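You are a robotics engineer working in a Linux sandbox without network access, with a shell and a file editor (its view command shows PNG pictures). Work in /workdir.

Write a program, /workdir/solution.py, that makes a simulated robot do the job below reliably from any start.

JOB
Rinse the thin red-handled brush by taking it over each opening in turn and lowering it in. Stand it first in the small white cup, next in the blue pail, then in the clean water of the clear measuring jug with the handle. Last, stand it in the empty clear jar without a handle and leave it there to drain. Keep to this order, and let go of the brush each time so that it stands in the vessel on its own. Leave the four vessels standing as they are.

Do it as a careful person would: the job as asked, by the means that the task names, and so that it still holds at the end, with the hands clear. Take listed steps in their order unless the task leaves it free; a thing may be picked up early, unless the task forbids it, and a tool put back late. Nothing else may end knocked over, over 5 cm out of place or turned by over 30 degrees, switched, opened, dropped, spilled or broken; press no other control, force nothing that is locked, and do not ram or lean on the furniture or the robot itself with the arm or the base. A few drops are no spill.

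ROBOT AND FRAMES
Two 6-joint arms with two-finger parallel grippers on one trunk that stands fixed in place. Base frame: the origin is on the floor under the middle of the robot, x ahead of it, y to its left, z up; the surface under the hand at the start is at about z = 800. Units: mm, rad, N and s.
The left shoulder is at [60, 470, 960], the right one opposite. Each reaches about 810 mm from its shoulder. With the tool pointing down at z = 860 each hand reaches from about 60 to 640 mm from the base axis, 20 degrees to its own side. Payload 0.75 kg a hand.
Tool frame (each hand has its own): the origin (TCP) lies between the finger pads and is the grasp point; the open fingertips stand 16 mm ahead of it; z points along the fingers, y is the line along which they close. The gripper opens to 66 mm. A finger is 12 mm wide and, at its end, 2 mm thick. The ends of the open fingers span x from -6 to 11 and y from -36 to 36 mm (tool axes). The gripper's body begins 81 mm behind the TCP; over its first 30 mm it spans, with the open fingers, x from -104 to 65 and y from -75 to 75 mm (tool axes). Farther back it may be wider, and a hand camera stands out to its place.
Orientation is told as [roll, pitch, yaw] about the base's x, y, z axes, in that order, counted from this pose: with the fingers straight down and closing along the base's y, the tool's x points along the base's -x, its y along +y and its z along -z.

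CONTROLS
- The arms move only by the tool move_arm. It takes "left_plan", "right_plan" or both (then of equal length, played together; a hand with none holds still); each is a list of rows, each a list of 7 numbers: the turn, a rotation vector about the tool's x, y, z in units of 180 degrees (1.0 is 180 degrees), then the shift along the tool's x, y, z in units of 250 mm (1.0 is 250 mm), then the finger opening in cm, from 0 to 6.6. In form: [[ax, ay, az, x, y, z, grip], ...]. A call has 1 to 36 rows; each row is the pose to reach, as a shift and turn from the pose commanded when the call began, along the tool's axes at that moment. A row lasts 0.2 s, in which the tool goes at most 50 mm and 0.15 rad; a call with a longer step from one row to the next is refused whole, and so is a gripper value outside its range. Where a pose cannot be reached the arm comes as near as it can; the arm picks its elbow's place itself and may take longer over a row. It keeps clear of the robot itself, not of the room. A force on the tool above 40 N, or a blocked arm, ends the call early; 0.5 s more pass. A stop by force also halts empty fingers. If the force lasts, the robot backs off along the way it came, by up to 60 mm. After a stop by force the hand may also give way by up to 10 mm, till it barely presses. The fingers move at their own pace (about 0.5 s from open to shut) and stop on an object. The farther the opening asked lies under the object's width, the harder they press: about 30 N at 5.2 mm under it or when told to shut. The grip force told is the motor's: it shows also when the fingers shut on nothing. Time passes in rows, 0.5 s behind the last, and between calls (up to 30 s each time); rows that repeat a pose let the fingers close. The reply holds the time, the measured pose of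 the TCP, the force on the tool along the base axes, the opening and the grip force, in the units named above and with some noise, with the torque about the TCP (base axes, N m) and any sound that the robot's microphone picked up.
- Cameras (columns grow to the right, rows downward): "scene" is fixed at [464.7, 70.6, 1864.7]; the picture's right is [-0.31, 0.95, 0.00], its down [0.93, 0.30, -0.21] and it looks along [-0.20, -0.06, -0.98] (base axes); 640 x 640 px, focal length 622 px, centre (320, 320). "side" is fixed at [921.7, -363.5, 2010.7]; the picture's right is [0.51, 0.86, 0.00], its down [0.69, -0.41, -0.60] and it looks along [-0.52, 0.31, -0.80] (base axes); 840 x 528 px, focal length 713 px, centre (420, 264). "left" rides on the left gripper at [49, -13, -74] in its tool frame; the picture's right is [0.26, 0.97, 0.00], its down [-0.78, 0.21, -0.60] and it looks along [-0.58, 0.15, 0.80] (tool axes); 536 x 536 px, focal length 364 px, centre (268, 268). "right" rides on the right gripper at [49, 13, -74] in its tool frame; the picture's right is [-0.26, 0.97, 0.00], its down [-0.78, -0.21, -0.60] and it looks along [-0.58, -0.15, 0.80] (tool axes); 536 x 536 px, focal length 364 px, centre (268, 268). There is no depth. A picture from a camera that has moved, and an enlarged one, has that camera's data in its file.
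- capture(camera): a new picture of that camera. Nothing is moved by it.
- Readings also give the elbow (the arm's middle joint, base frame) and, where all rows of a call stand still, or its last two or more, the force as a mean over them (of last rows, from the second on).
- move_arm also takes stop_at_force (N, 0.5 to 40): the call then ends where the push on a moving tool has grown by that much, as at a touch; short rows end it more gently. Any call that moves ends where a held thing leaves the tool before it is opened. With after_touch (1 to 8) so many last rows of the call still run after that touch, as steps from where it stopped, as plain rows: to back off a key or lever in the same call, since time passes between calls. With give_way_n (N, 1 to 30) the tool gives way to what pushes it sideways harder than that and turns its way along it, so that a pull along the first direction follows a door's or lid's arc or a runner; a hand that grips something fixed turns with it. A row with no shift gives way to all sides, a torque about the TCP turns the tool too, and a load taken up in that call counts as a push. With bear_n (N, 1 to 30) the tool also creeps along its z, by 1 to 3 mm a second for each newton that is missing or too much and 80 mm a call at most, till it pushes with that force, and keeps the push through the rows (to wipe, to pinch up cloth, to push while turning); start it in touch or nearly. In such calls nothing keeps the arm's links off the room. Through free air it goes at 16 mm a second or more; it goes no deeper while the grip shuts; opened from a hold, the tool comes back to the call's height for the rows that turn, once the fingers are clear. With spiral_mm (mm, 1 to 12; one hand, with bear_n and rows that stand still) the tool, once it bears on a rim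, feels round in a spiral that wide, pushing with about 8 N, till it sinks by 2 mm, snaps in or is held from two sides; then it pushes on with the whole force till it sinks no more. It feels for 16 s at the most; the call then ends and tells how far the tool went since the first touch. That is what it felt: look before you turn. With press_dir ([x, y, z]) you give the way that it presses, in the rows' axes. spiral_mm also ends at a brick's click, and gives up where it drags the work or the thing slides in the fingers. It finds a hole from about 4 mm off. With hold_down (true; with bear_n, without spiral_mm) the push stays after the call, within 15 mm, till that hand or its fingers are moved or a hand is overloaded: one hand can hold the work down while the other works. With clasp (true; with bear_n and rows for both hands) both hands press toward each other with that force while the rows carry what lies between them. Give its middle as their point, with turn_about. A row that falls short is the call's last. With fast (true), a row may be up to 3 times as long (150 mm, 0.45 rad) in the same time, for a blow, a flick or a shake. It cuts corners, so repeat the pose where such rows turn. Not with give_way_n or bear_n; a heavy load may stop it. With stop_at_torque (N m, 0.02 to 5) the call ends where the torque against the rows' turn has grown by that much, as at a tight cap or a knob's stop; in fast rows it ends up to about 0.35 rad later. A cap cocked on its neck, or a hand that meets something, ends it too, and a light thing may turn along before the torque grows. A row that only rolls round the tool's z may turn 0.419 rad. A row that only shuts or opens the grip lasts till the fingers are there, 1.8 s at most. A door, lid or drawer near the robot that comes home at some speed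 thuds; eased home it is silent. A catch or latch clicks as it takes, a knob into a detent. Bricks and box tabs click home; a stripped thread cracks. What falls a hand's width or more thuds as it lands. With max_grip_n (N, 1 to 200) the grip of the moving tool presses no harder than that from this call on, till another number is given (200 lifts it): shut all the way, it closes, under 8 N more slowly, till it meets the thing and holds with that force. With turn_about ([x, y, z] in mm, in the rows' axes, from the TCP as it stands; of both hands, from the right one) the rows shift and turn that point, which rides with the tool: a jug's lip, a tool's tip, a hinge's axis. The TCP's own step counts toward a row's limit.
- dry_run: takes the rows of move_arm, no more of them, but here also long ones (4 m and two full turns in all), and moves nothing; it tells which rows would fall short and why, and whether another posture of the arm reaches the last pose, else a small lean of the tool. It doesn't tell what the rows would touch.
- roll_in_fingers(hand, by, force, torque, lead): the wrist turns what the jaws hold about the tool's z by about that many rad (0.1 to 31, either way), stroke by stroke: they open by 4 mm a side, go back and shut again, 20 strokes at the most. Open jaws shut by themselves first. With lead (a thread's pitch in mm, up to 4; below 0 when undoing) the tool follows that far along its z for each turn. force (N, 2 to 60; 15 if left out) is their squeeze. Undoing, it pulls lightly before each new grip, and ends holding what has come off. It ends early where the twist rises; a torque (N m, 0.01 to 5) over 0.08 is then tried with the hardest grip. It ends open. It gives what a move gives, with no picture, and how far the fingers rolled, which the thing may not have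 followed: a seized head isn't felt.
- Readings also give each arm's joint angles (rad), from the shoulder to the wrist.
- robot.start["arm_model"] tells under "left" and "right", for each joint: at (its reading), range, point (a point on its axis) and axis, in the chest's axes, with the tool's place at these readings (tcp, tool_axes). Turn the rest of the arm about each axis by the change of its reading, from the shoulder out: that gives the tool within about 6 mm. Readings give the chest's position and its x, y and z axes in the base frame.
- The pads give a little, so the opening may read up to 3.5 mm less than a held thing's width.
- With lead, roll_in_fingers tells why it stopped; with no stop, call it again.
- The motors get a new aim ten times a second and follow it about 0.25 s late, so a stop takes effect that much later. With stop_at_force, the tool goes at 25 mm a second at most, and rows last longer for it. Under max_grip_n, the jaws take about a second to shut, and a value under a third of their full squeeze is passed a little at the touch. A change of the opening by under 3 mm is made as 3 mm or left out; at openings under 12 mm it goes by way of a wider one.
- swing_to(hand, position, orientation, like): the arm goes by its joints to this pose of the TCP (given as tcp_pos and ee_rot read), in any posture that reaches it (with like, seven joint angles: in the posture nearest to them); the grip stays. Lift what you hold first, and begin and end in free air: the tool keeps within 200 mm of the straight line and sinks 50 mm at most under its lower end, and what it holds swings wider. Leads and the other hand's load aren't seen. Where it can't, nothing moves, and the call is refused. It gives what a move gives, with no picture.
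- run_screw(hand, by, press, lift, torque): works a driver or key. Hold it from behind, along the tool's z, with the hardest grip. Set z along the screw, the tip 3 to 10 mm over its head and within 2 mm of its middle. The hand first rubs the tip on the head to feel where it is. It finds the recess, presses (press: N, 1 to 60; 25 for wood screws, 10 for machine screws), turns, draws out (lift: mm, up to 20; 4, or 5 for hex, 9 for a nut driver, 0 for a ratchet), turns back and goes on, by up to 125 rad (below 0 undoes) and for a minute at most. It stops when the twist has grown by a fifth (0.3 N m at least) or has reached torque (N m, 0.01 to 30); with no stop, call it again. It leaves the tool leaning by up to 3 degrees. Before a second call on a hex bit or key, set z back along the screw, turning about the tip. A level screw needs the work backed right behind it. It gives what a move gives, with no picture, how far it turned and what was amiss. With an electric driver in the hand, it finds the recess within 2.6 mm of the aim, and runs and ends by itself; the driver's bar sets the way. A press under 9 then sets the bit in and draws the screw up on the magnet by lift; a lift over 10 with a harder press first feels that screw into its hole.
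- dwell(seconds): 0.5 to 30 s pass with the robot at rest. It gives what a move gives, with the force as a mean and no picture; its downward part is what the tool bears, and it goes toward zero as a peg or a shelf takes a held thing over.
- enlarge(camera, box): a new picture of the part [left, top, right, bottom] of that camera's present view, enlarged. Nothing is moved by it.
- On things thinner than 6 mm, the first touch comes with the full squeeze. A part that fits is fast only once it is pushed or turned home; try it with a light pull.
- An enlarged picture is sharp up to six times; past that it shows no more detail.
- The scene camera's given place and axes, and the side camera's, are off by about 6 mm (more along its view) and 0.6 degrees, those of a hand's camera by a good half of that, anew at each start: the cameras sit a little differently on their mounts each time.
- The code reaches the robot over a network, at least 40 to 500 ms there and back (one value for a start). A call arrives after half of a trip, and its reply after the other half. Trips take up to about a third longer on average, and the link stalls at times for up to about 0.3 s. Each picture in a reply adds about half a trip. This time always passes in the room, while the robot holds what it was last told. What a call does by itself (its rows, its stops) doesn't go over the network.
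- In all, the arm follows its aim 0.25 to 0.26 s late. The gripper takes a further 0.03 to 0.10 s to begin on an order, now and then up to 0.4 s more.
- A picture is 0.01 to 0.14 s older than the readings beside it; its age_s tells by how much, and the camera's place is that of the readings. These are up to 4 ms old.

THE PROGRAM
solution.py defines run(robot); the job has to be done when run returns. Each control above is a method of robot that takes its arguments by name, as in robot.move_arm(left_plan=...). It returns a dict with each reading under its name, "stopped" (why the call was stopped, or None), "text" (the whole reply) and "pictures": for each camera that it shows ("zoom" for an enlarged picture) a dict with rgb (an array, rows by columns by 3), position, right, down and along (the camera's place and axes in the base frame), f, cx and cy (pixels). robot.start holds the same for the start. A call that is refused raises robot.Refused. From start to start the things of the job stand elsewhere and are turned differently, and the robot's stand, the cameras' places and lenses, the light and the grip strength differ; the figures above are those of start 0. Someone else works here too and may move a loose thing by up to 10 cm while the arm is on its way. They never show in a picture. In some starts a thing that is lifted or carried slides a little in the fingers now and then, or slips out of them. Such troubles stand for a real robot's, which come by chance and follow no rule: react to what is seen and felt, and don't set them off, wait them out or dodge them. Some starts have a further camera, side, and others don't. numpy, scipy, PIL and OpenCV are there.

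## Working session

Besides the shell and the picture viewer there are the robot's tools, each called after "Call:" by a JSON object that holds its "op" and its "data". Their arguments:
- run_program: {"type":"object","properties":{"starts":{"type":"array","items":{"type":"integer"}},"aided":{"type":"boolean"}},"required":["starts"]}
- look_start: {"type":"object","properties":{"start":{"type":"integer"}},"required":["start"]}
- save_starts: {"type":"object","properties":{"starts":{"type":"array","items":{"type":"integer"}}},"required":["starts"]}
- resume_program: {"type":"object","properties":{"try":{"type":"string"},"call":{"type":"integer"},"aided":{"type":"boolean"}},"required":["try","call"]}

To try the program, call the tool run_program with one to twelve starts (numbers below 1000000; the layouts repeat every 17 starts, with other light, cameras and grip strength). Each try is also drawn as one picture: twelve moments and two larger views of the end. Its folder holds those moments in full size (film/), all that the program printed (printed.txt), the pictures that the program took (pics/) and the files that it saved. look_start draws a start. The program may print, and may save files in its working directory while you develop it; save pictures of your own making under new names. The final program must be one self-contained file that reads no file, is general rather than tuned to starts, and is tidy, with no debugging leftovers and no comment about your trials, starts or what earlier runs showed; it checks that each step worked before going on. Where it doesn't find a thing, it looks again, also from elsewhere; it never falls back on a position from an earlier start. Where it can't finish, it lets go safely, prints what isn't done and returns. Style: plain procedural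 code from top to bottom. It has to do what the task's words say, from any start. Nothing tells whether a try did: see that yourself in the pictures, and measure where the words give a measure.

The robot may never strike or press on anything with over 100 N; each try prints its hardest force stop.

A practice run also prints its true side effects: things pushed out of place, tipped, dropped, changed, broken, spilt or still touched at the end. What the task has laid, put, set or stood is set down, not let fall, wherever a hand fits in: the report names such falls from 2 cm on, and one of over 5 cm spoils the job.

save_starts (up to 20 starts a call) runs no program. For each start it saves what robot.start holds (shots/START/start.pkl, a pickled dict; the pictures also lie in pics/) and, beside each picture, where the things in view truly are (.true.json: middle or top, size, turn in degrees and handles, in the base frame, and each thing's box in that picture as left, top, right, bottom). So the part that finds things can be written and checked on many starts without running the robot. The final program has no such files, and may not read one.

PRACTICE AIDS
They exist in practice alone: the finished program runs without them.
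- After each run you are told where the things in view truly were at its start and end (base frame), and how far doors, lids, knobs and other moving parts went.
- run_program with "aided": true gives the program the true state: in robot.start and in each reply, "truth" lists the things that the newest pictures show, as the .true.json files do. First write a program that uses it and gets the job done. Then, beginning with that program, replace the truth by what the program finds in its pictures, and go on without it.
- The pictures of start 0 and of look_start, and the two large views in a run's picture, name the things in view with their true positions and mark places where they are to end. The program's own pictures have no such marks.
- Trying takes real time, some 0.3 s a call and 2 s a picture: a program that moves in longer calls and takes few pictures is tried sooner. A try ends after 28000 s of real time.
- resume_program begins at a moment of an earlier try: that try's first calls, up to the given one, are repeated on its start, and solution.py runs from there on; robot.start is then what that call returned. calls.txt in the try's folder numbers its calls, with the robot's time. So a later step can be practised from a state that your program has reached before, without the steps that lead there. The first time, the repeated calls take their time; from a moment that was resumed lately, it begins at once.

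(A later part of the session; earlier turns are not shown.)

```bash
cd /workdir; ls; ls runs | tail -20; wc -l src/*; cat mk.sh; timeout 100 python dev/brief.py runs/014_start4023
```

```text
dev
mk.sh
pics
runs
shots
solution.py
src
start0
013_start4008
013_start4009
013_start4010
013_start4011
013_start4012
013_start4013
013_start4014
013_start4015
014_start4001
014_start4003
014_start4016
014_start4017
014_start4018
014_start4019
014_start4020
014_start4021
014_start4022
014_start4023
014_start4024
014_start4025
   48 src/a_head.py
  292 src/b_kin.py
  124 src/c_plan.py
  501 src/d_see.py
  155 src/e_job.py
 1120 total
cd /workdir
cat src/a_head.py src/b_kin.py src/d_see.py src/c_plan.py src/e_job.py > dev/clean.py
if [ "$1" = clean ]; then cp dev/clean.py solution.py; else cat dev/clean.py dev/foot.py > solution.py; fi
if [ "$1" = drop ] || [ "$1" = shove ]; then sed "s/'MODE'/'$1'/" dev/stress.py >> solution.py; fi
python -m pyflakes dev/clean.py 2>/dev/null; wc -l solution.py
##### runs/014_start4023
 0 0.0 HARNESS [19, 30] []
 8 13.5 survey True t9.1
 8 13.5 plan_pick cup: right station 94 angle -80 roll 0 t2.8
 31 70.8 feel_down ends [0.6 2.1 3.2] 
 38 78.2 plan_stance cup: [300. 6. 15.] 
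 61 120.5 transfer =========== cup True t37.6
 61 120.5 plan_pick pail: right station 55 angle 35 roll 195 t2.0
 88 179.2 plan_stance pail: [210. 18. 165.] 
112 226.3 transfer =========== pail True t33.9
112 226.3 plan_pick jug: left station 75 angle -55 roll 15 t1.5
141 284.4 plan_stance jug: [255. 6. 0.] 
164 326.1 transfer =========== jug True t29.3
164 326.1 plan_pick jar: left station 10 angle 55 roll 195 t1.4
191 380.1 plan_stance jar: [255. 18. 180.] 
191 380.1 HARNESS DROP at held move 19 tcp [240.0, 173.9, 1225.2]
192 389.9 STOPPED move_arm harness drop | clock: 389.9 left_tcp_pos: [240.0, 173.9, 1225.2] left_ee_rot: [0.118, -0.644, -1.895] l
192 389.9 travel left False q [-0.7 -0.2 1.4 -0.5 1.6 1. ] err [-14.8 11.7 23.5] margin 9 
196 391.2 LOOK 30 False brush [32, 18, 0] others [-86, 27] strain 3 vis [736 647 173] seen cup,pail,jug,jar | tip [271.4 236.2 802.8] lean 13 in jar ERR butt [-2.8 1.5 -4.5] tip [6.5 -11.7 -1.5] truetip [-7.3 13. 4.3]
198 398.5 transfer =========== jar None t20.3
205 407.4 survey True t3.0
205 407.4 plan_pick jar: left station 35 angle 35 roll 105 t2.6
226 456.4 set_fingers left True 10.6 F [-2. -2. 7.] 
233 466.1 LOOK 35 False brush [36, 4, 16] others [55] strain 3 vis [479 359 145] seen pail,jug MOVED jar [-40.8 -3.2] held [-18.3 -1.5 -20.8] 35 tipshift [-0.9 -0.8 0.6] w 10.6 | tip [265.1 230.6 1005.4] lean 10 in None ERR butt [40. -4.3 -3.4] tip [43.5 -21.1 -1.1] truetip [-8.5 21. 206.5]
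233 466.1 plan_stance jar: [15. 18. 180.] 
238 474.4 LOOK 36 True brush [14, 5, 25] others [35] strain 3 vis [313 615 393] seen pail,jug GONEjar held [-15. -1.7 -22.4] 31 tipshift [-9.7 -0. 6.9] w 10.4 | tip [240.9 231.3 1007.4] lean 15 in None ERR butt [31.7 -20.3 -2.3] tip [30.6 -22.8 -1.9] truetip [-21.3 23.6 209.2]
244 488.3 LOOK 37 True brush [8, 0, 19] others [32] strain 6 vis [943 781 592] seen cup,pail,jug GONEjar held [-14.1 -1.2 -20.7] 30 tipshift [-0.7 -1.5 2.7] w 10.3 | tip [406.5 485.8 983.5] lean 3 in None ERR butt [143.2 242.9 0.1] tip [142.7 273.7 -3.5] truetip [32.2 -20.8 187. ]
250 498.3 LOOK 38 True brush [13, 1, 30] others [47] strain 7 vis [943 841 618] seen cup,pail,jug GONEjar held [-12.8 -1.1 -21.7] 30 tipshift [-1.2 -0.3 0.3] w 10.3 | tip [295.9 373.5 975.1] lean 2 in None ERR butt [38.8 130.7 -0.7] tip [34.8 158.1 -3.2] truetip [29.3 -19.4 178.3]
256 508.0 LOOK 39 True brush [4, 7, 30] others [41] strain 1 vis [943 650 385] seen cup,pail,jug GONEjar held [-12.8 -1.1 -22.1] 29 tipshift [-0.3 0.5 -0.1] w 10.3 | tip [429.3 324.2 974.3] lean 2 in None ERR butt [169.3 82.5 -1.6] tip [166.9 107.8 -4. ] truetip [30.1 -18.3 178.3]
262 520.2 LOOK 40 True brush [0, 2, 29] others [31] strain 2 vis [943 827 458] seen cup,pail,jug GONEjar held [-13. -1.2 -22.1] 29 tipshift [-0.6 0.2 0.2] w 10.3 | tip [331.6 550.5 976.2] lean 3 in None ERR butt [70.7 317.7 0.5] tip [68.4 328.2 -0.3] truetip [30.7 -12.9 176.5]
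262 520.2 survey True t11.1
262 520.2 plan_stance jar: [150. 32. 240.] 
267 529.8 LOOK 41 True brush [0, -19, 33] others [14] strain 0 vis [446 601 0] seen pail,jug GONEjar held [-13.1 -1.3 -22.3] 29 tipshift [-0.3 0.2 -0.1] w 10.3 | tip [228.6 246.3 1006.5] lean 13 in None ERR butt [-39.5 43.2 -3.1] tip [-23. 52.3 -1.5] truetip [19. -40.5 208. ]
267 529.8 plan_stance jar: [150. 32. 240.] 
272 538.0 LOOK 42 False brush [0, 0, 0] others [10, 13] strain 2 vis [424 600 0] seen pail,jug GONEjar held [-13.1 -1.3 -22.3] 29 tipshift [0. 0. 0.] w 10.1
278 550.2 LOOK 43 True brush [9, 3, 28] others [38] strain 2 vis [943 778 580] seen cup,pail,jug GONEjar held [-12.7 -1.3 -22.3] 29 tipshift [-0.5 -0.1 0.6] w 10.1 | tip [403.1 480.4 976.9] lean 4 in None ERR butt [140.1 246. -1.4] tip [136.8 262.8 -3.4] truetip [33.7 -18. 180.3]
284 559.7 LOOK 44 True brush [15, 0, 33] others [39] strain 5 vis [943 839 615] seen cup,pail,jug GONEjar held [-11.2 -1.7 -23.8] 28 tipshift [-0.9 0.7 -0.2] w 10.1 | tip [297.9 371.1 976.6] lean 3 in None ERR butt [36.3 139.6 -2.2] tip [33.8 148.4 -2.8] truetip [30.9 -13. 179.5]
285 565.5 HARNESS DROP at held move 30 tcp [404.3, 338.9, 1161.2]
286 569.8 STOPPED move_arm harness drop | clock: 569.8 left_tcp_pos: [404.3, 338.9, 1161.2] left_ee_rot: [0.03, -0.52, -1.564] lef
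286 569.8 travel left False q [-0.1 0.1 1.3 -0.5 1.7 1.3] err [-25.8 12.6 4.7] margin 2 
291 572.4 LOOK 45 False brush [0, 0, 0] others [-34] strain 2 vis [943 658 592] seen cup,pail,jug GONEjar | left fix [0.9 2.9 -1.3 -0.3 0.2 -0.2]
297 583.4 LOOK 46 False brush [0, 0, 0] others [] strain 1 vis [943 827 868] seen cup,pail,jug GONEjar | left fix [-0.8 0.1 -0.9 -0.2 0.3 -0.2]
297 583.4 survey False t8.6
299 589.5 slide_to True err [1.9 -6.2 -11.7] 0.5 deg F [-10. -9. -12.] 
299 589.5 transfer =========== jar None t46.5
306 596.4 LOOK 47 False brush [0, 0, 0] others [] strain 4 vis [943 787 865] seen cup,pail,jug GONEjar | left fix [-0.5 1.7 -1.2 -0.1 0.5 0.1]
312 605.9 LOOK 48 False brush [0, 0, 0] others [] strain 6 vis [943 831 821] seen cup,pail,jug GONEjar | left fix [-0.6 0.2 -2.8 -0.2 0.2 -0.3]
318 614.8 LOOK 49 False brush [0, 0, 0] others [] strain 3 vis [943 656 547] seen cup,pail,jug GONEjar | left fix [2. 2.1 -1. -0.4 0.7 0.2]
324 625.7 LOOK 50 False brush [0, 0, 0] others [] strain 1 vis [943 828 862] seen cup,pail,jug GONEjar | left fix [-1.3 -0.5 -0.6 -0.1 0.2 -0.2]
324 625.7 survey False t7.4
```

```bash
cd /workdir; cat src/a_head* src/b_kin*
```

```text
import cv2
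import numpy as np
from scipy.ndimage import maximum_filter
from scipy.spatial import cKDTree
from scipy.spatial.transform import Rotation

TABLE = 800.0
UP = np.array([0.0, 0.0, 1.0])
TOOL_DOWN = np.diag([-1.0, 1.0, -1.0])
HANDS = ("right", "left")
OTHER = {"right": "left", "left": "right"}
SIDE = {"right": 1, "left": -1}

# Heights above the table and radii in mm. "water" and "ears" (handle, wire loop) are (height, radius);
# "corner" is how far from the middle of the floor the bristles of a leaning brush come to rest.
VESSELS = {
    "cup": dict(height=71, inner=32.6, outer=35.3, foot=25, water=(35, 27.8), ears=None, corner=19, clear=False),
    "pail": dict(height=112, inner=81.3, outer=87.2, foot=72, water=(52, 74.8), ears=(98, 115), corner=65, clear=False),
    "jug": dict(height=145, inner=58.2, outer=60, foot=49.5, water=(31, 49.7), ears=(130, 100), corner=44, clear=True),
    "jar": dict(height=170, inner=44.5, outer=49.5, foot=46.5, water=None, ears=None, corner=40, clear=True),
}
ORDER = ("cup", "pail", "jug", "jar")
FLOOR = TABLE + 2.5
LYING = TABLE + 4.7
WORK_AREA = np.array([[190.0, 660.0], [-480.0, 500.0]])
BRUSH_SUPPORT = 20
TRANSFERS = 16

# The brush, measured from the butt of its handle.
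BRUSH_LENGTH = 210.0
HANDLE_LENGTH = 145.0
PROFILE = ([0, 4, 33, 57, 87, 105, 145, 195, 210], [2.3, 2.65, 3.5, 4.0, 4.5, 4.8, 4.3, 3.6, 0.5])

WIDE, AJAR = 66.0, 30.0
STANDOFF = 65.0
HOVER = 38.0
FINGER_X = 3.0
FINGER_CORNERS = np.array([[8.3, 0.2, 17.6], [-2.1, 0.1, 17.6], [13.9, 16.5, -14], [-12.9, 3.0, -14],
                           [10, 4, 20], [21, 0, -62], [21, 45, -58], [12, 45, -40], [-20, 0, -70], [-20, 45, -70]])
JOINT_LOW = np.array([-2.9, -1.6, 0.55, -2.9, 0.2, -2.9])
JOINT_HIGH = np.array([2.9, 1.15, 2.9, 2.9, 2.12, 2.9])

# Choices for the planner. A pinch is a station along the brush and the angle between brush and fingers;
# a stance is the azimuth of the lean, the gap left to the rim and the roll of the hand round the brush.
LYING_PINCHES = ([20, 45, 70, 95, 115, 140], [-125, -105, -80, -68, -55, 55, 68, 80, 105, 125])
STANDING_PINCHES = ([10, 20, 35, 55, 75], [-75, -55, -35, -15, 15, 35, 55, 75])
ROLLS = np.radians(np.arange(0, 360, 15))
STANCES = np.array([(azimuth, gap, roll) for azimuth in ROLLS for gap in (6, 18, 32) for roll in ROLLS])


# ---------------------------------------------------------------- geometry and kinematics

def unit(v):
    return v / (np.linalg.norm(v, axis=-1, keepdims=True) + 1e-12)


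def turn(axis, angle):
    """Rotation matrices about the y (1) or z (2) axis for an array of angles."""
    angle = np.asarray(angle, float)
    R = np.zeros(angle.shape + (3, 3))
    i, j = (axis + 1) % 3, (axis + 2) % 3
    R[..., axis, axis] = 1
    R[..., i, i] = R[..., j, j] = np.cos(angle)
    R[..., j, i] = np.sin(angle)
    R[..., i, j] = -np.sin(angle)
    return R


def rotate(R, v):
    return np.einsum("...ij,...j->...i", R, v)


def from_rotvec(w):
    return Rotation.from_rotvec(w).as_matrix()


def to_rotvec(R):
    return Rotation.from_matrix(R).as_rotvec()


def attitude(azimuth, lean, roll):
    """A frame whose z points down along a rod that leans towards the azimuth."""
    return turn(2, azimuth) @ turn(1, lean) @ turn(2, roll) @ np.diag([1.0, -1.0, -1.0])


def lean_of(axis):
    return np.arctan2(-axis[..., 1], -axis[..., 0]), np.arccos(np.clip(-axis[..., 2], -1, 1))


def brush_radius(s):
    return np.interp(s, *PROFILE)


def make_arm(start, hand):
    model = start["arm_model"][hand]
    shoulder, elbow, wrist = np.array(model["point"])[[1, 3, 5]]
    bend = np.arccos(unit(elbow - shoulder) @ unit(wrist - elbow))
    arm = dict(name=hand, shoulder=shoulder + start["chest position"], upper=np.linalg.norm(elbow - shoulder),
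               fore=np.linalg.norm(wrist - elbow), tool=np.linalg.norm(model["tcp"] - wrist),
               crank=model["at"][3] - bend, signs=np.array([SIDE[hand], 1, 1, SIDE[hand], 1, SIDE[hand]]),
               shift=np.zeros(3), twist=np.eye(3), errors=[], unsure=2.8, seen_at=np.zeros(6), bias=np.zeros((2, 6)), opening=WIDE, held=None, mount=None)
    note_readings(arm, start)
    arm["command"] = arm["q"] - joint_lag(arm, arm["q"]).mean(0)
    return arm


def note_readings(arm, reply):
    hand = arm["name"]
    arm["p"] = np.array(reply[hand + "_tcp_pos"], float)
    arm["R"] = Rotation.from_euler("xyz", reply[hand + "_ee_rot"]).as_matrix() @ TOOL_DOWN
    arm["q"] = np.delete(reply[hand + "_joint angles"], 2) * arm["signs"]
    arm["width"] = reply[hand + "_gripper_width"]
    if not has_grip(arm):
        arm["held"] = None


def has_grip(arm):
    return 1.5 < arm["width"] < 13


def forward(arm, q):
    """Tool position, tool axes and elbow position as the motors would read them."""
    base = turn(2, q[..., 0])
    elbow = arm["shoulder"] + arm["upper"] * (base @ turn(1, q[..., 1] + arm["crank"]))[..., 2]
    forearm = base @ turn(1, q[..., 1] + q[..., 2])
    R = forearm @ turn(2, q[..., 3]) @ turn(1, q[..., 4]) @ turn(2, q[..., 5])
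    return elbow + arm["fore"] * forearm[..., 2] + arm["tool"] * R[..., 2], R, elbow


def true_pose(arm, q=None):
    """Where the tool really is, by the last correction that its camera gave."""
    p, R = (arm["p"], arm["R"]) if q is None else forward(arm, q)[:2]
    return p + arm["shift"], arm["twist"] @ R


def error_map(arm):
    """How offsets in the joints, and a shift of the whole arm, shift and twist the tool in the present posture."""
    p, R, _ = forward(arm, arm["q"] + 1e-3 * np.eye(7, 6, -1))
    return np.c_[1e3 * np.c_[p[1:] - p[0], to_rotvec(R[1:] @ R[0].T)].T, np.eye(6, 3)]


def tool_error(arm):
    return np.r_[arm["shift"], to_rotvec(arm["twist"])]


def usual_error(arm):
    """The shift and twist to be expected in the present posture, from those that were seen well in other postures."""
    rows = [np.eye(9, 10) / np.repeat([0.015, 0.045, 7], 3)[:, None]] + [e / np.repeat([2.5, 0.012], 3)[:, None] for e in arm["errors"]]
    rows = np.vstack(rows)
    return error_map(arm) @ np.linalg.lstsq(rows[:, :-1], rows[:, -1], rcond=None)[0]


def inverse(arm, p, R):
    """Joint angles that really bring the tool to p, R; out of reach, the elbow comes out straight."""
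    R = arm["twist"].T @ R
    w = p - arm["shift"] - arm["tool"] * R[..., 2] - arm["shoulder"]
    a, b = arm["upper"], arm["fore"]
    bend = np.arccos(np.clip(((w * w).sum(-1) - a * a - b * b) / (2 * a * b), -1, 1))
    waist = np.arctan2(w[..., 1], w[..., 0])
    upper = np.arctan2(np.hypot(w[..., 0], w[..., 1]), w[..., 2]) - np.arctan2(b * np.sin(bend), a + b * np.cos(bend))
    M = np.swapaxes(turn(2, waist) @ turn(1, upper + bend), -1, -2) @ R
    return np.stack([waist, upper - arm["crank"], bend + arm["crank"], np.arctan2(M[..., 1, 2], M[..., 0, 2]),
                     np.arccos(np.clip(M[..., 2, 2], -1, 1)), np.arctan2(M[..., 2, 1], -M[..., 2, 0])], -1)


def joint_room(q):
    return np.minimum(q - JOINT_LOW, JOINT_HIGH - q).min(-1)


def gripper_balls(opening):
    """Balls (x, y, z, radius) in tool axes that cover the fingers, and those that cover the rest of the hand."""
    fingers = [(FINGER_X + sx * x, sy * (opening / 2 + r * 0.8), z, r) for sx in (-1, 1) for sy in (-1, 1)
               for x, z, r in ((3, 14, 3), (4, 7, 3.5), (6, -1, 4.5), (9, -14, 6), (13, -30, 8), (17, -54, 13))]
    body = [(0, y, -96, 26) for y in (-58, -29, 0, 29, 58)]
    body += [(0, 0, -128, 36), (0, 0, -165, 36), (0, 0, -200, 42), (-48, 0, -118, 20),
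             (-86, -8, -107, 32), (-86, 8, -107, 32), (55, -12, -81, 17), (55, 12, -81, 17)]
    return np.array(fingers, float), np.array(body, float)


def gap_to_segment(r, z, a, b):
    dr, dz = b[0] - a[0], b[1] - a[1]
    t = np.clip(((r - a[0]) * dr + (z - a[1]) * dz) / (dr * dr + dz * dz), 0, 1)
    return np.hypot(r - a[0] - t * dr, z - a[1] - t * dz)


def gap_to_vessels(places, P):
    """Distance from points to the nearest wall or handle of any vessel."""
    gap = np.full(P.shape[:-1], 500.0)
    for name, xy in places.items():
        v = VESSELS[name]
        r, z = np.hypot(P[..., 0] - xy[0], P[..., 1] - xy[1]), P[..., 2] - TABLE
        wall = (v["outer"] - v["inner"]) / 2
        gap = np.minimum(gap, gap_to_segment(r, z, (v["foot"], 0), (v["inner"] + wall, v["height"] - wall)) - wall)
        if v["ears"]:
            gap = np.minimum(gap, gap_to_segment(r, z, (v["outer"], v["ears"][0]), v["ears"][::-1]) - 3)
    return gap


def gap_to_furniture(P):
    """Height of points above the table, or above the plate that carries the arms."""
    return np.minimum(P[..., 2] - TABLE, np.maximum(P[..., 0] - 215, P[..., 2] - 860))


def arm_balls(arm, q, opening):
    """Centres and radii of the balls that cover fingers, hand and forearm, and which belong to the fingers."""
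    fingers, body = gripper_balls(opening)
    balls = np.vstack([fingers, body])
    p, R = true_pose(arm, q)
    P = p[..., None, :] + balls[:, :3] @ np.swapaxes(R, -1, -2)
    wrist, elbow = (p - arm["tool"] * R[..., 2])[..., None, :], forward(arm, q)[2][..., None, :]
    forearm = wrist + (elbow - wrist) * np.linspace(0.15, 1, 6)[:, None]
    return np.concatenate([P, forearm], -2), np.r_[balls[:, 3], [40] * 6], np.arange(len(balls) + 6) < len(fingers)


def brush_points(butt, axis, count=22):
    return butt[..., None, :] + axis[..., None, :] * np.linspace(0, BRUSH_LENGTH, count)[:, None]


def tip_of(brush):
    return brush[0] + BRUSH_LENGTH * brush[1]


def held_brush(arm, q=None):
    p, R = true_pose(arm, q)
    return p + rotate(R, arm["held"][0]), rotate(R, arm["held"][1])


# ---------------------------------------------------------------- moving

def joint_lag(arm, q):
    """Where each sticky joint comes to rest, relative to its command, after turning forwards and backwards."""
    return arm["bias"] + [[-0.003, 0.002, -0.001, -0.003, -0.003, -0.005],
                          [0.003, 0.027 + 0.018 * max(q[1], -0.2), 0.014, 0.005, 0.004, 0.003]]


def move_rows(robot, arm, rows):
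    """Returns whether the arm got through all the rows."""
    try:
        reply = robot.move_arm(**{arm["name"] + "_plan": rows})
    except robot.Refused as refusal:
        print("A move was refused:", refusal)
        return False
    note_readings(arm, reply)
    if reply["stopped"]:
        arm["command"] = arm["q"] - joint_lag(arm, arm["q"]).mean(0)
    return not reply["stopped"]


def follow(robot, arm, waypoints, step, free=True):
    """Leads the joints through the waypoints, ahead of their lag, and learns that lag from a move in free air."""
    q, way, commands = arm["q"], np.zeros(6), [arm["command"]]
    for goal in waypoints:
        turning = np.abs(goal - q) > 0.0012
        way, q = np.where(turning, np.sign(goal - q), way), np.where(turning, goal, q)
        forwards, backwards = q - joint_lag(arm, q)
        command = np.where(turning, np.where(way > 0, forwards, backwards), np.clip(commands[-1], backwards, forwards))
        p, R, _ = forward(arm, np.linspace(commands[-1], command, 17))
        length = np.linalg.norm(np.diff(p, axis=0), axis=1).max() * 16
        angle = np.linalg.norm(to_rotvec(np.swapaxes(R[:-1], 1, 2) @ R[1:]), axis=1).max() * 16
        commands += list(np.linspace(commands[-1], command, int(max(length / step, angle / min(0.13, step / 200))) + 2)[1:])
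    commands[-1:] = [commands[-1] + share * (commands[-2] - commands[-1]) for share in (0.35, 0.08, 0, 0)]
    for first in range(0, len(commands) - 1, 22):
        part = np.array(commands[first:first + 23])
        p, R, _ = forward(arm, part)
        rows = np.c_[to_rotvec(R[0].T @ R[1:]) / np.pi, (p[1:] - p[0]) @ R[0] / 250, [arm["opening"] / 10] * len(p[1:])]
        if not move_rows(robot, arm, rows.tolist()):
            return False
        arm["command"] = part[-1]
    if free:
        bias = arm["bias"] + 0.8 * np.clip(arm["q"] - q, -0.015, 0.015) * [way > 0, way < 0]
        arm.update(command=arm["command"] + bias.mean(0), bias=bias - bias.mean(0))
    return True


def slide_to(robot, arm, p, R, step=12.0, free=True):
    """Moves the tool along a straight line to a true pose."""
    p0, R0 = true_pose(arm)
    w = to_rotvec(R0.T @ R)
    t = np.linspace(0, 1, int(max(np.linalg.norm(p - p0) / 18, np.linalg.norm(w) / 0.09)) + 2)[1:, None]
    return follow(robot, arm, inverse(arm, p0 + (p - p0) * t, R0 @ from_rotvec(w * t)), step, free)


def settle_at(robot, arm, p, R):
    """Slides to a true pose, and goes on correcting while the readings show the tool short of it."""
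    for _ in range(3):
        if not slide_to(robot, arm, p, R):
            return False
        if np.linalg.norm(true_pose(arm)[0] - p) < 1.5:
            break
    return True


def feel_down(robot, arm, p, R):
    """Sinks in small steps through a pose near the table until the tool is held up, and takes the load off again."""
    for height in np.arange(12, -16, -3):
        before = true_pose(arm)[0][2]
        moved = slide_to(robot, arm, p + height * UP, R, free=False)
        now = true_pose(arm)[0][2]
        if not moved or (before - now < 1.2 and now > p[2] + height + 2.5):
            break
    p, R = true_pose(arm)
    return slide_to(robot, arm, p + UP, R, free=False)


def set_fingers(robot, arm, opening):
    arm["opening"] = opening
    return any(move_rows(robot, arm, [[0, 0, 0, 0, 0, 0, opening / 10]]) for _ in range(3))


def route_margin(world, arm, route):
    """How much more free space than needed there is along a route; less is needed near its ends."""
    q = np.vstack([np.linspace(a, b, 45) for a, b in zip(route, route[1:])])
    P, radii, _ = arm_balls(arm, q, arm["opening"])
    gap = (np.minimum(gap_to_vessels(world["places"], P), gap_to_furniture(P)) - radii).min(-1)
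    if arm["held"] is not None:
        B = brush_points(*held_brush(arm, q))
        gap = np.minimum(gap, np.minimum(gap_to_vessels(world["places"], B), gap_to_furniture(B)).min(-1) - 4)
    elif world["brush"] is not None:
        B = brush_points(*world["brush"], 12)
        gap = np.minimum(gap, (np.linalg.norm(P[:, :, None] - B, axis=-1).min(-1) - radii).min(-1))
    other = world["arms"][OTHER[arm["name"]]]
    Q, other_radii, _ = arm_balls(other, other["q"], other["opening"])
    gap = np.minimum(gap, (np.linalg.norm(P[:, :, None] - Q, axis=-1) - other_radii - radii[:, None]).min((1, 2)) - 30)
    way = np.r_[0, np.cumsum(np.linalg.norm(np.diff(P[:, 0], axis=0), axis=1))]
    return (gap - np.minimum(np.minimum(gap[0] + way / 4, gap[-1] + (way[-1] - way) / 4) - 2, 40)).min()


def travel(robot, world, arm, goal):
    """Goes to a posture by the lowest route that keeps clear of everything."""
    routes = [[arm["q"], goal]]
    for lift in (0.06, 0.12, 0.2, 0.3, 0.45, 0.6):
        raised = np.array([0, -lift, 0, 0, 0, 0])
        routes.append([arm["q"], (arm["q"] + goal) / 2 + raised, goal])
        routes.append([arm["q"], arm["q"] + raised, goal + raised, goal])
    margins = []
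    for route in routes:
        margins.append(route_margin(world, arm, route))
        if margins[-1] >= 0:
            break
    return follow(robot, arm, routes[int(np.argmax(margins))][1:], 35.0)
```

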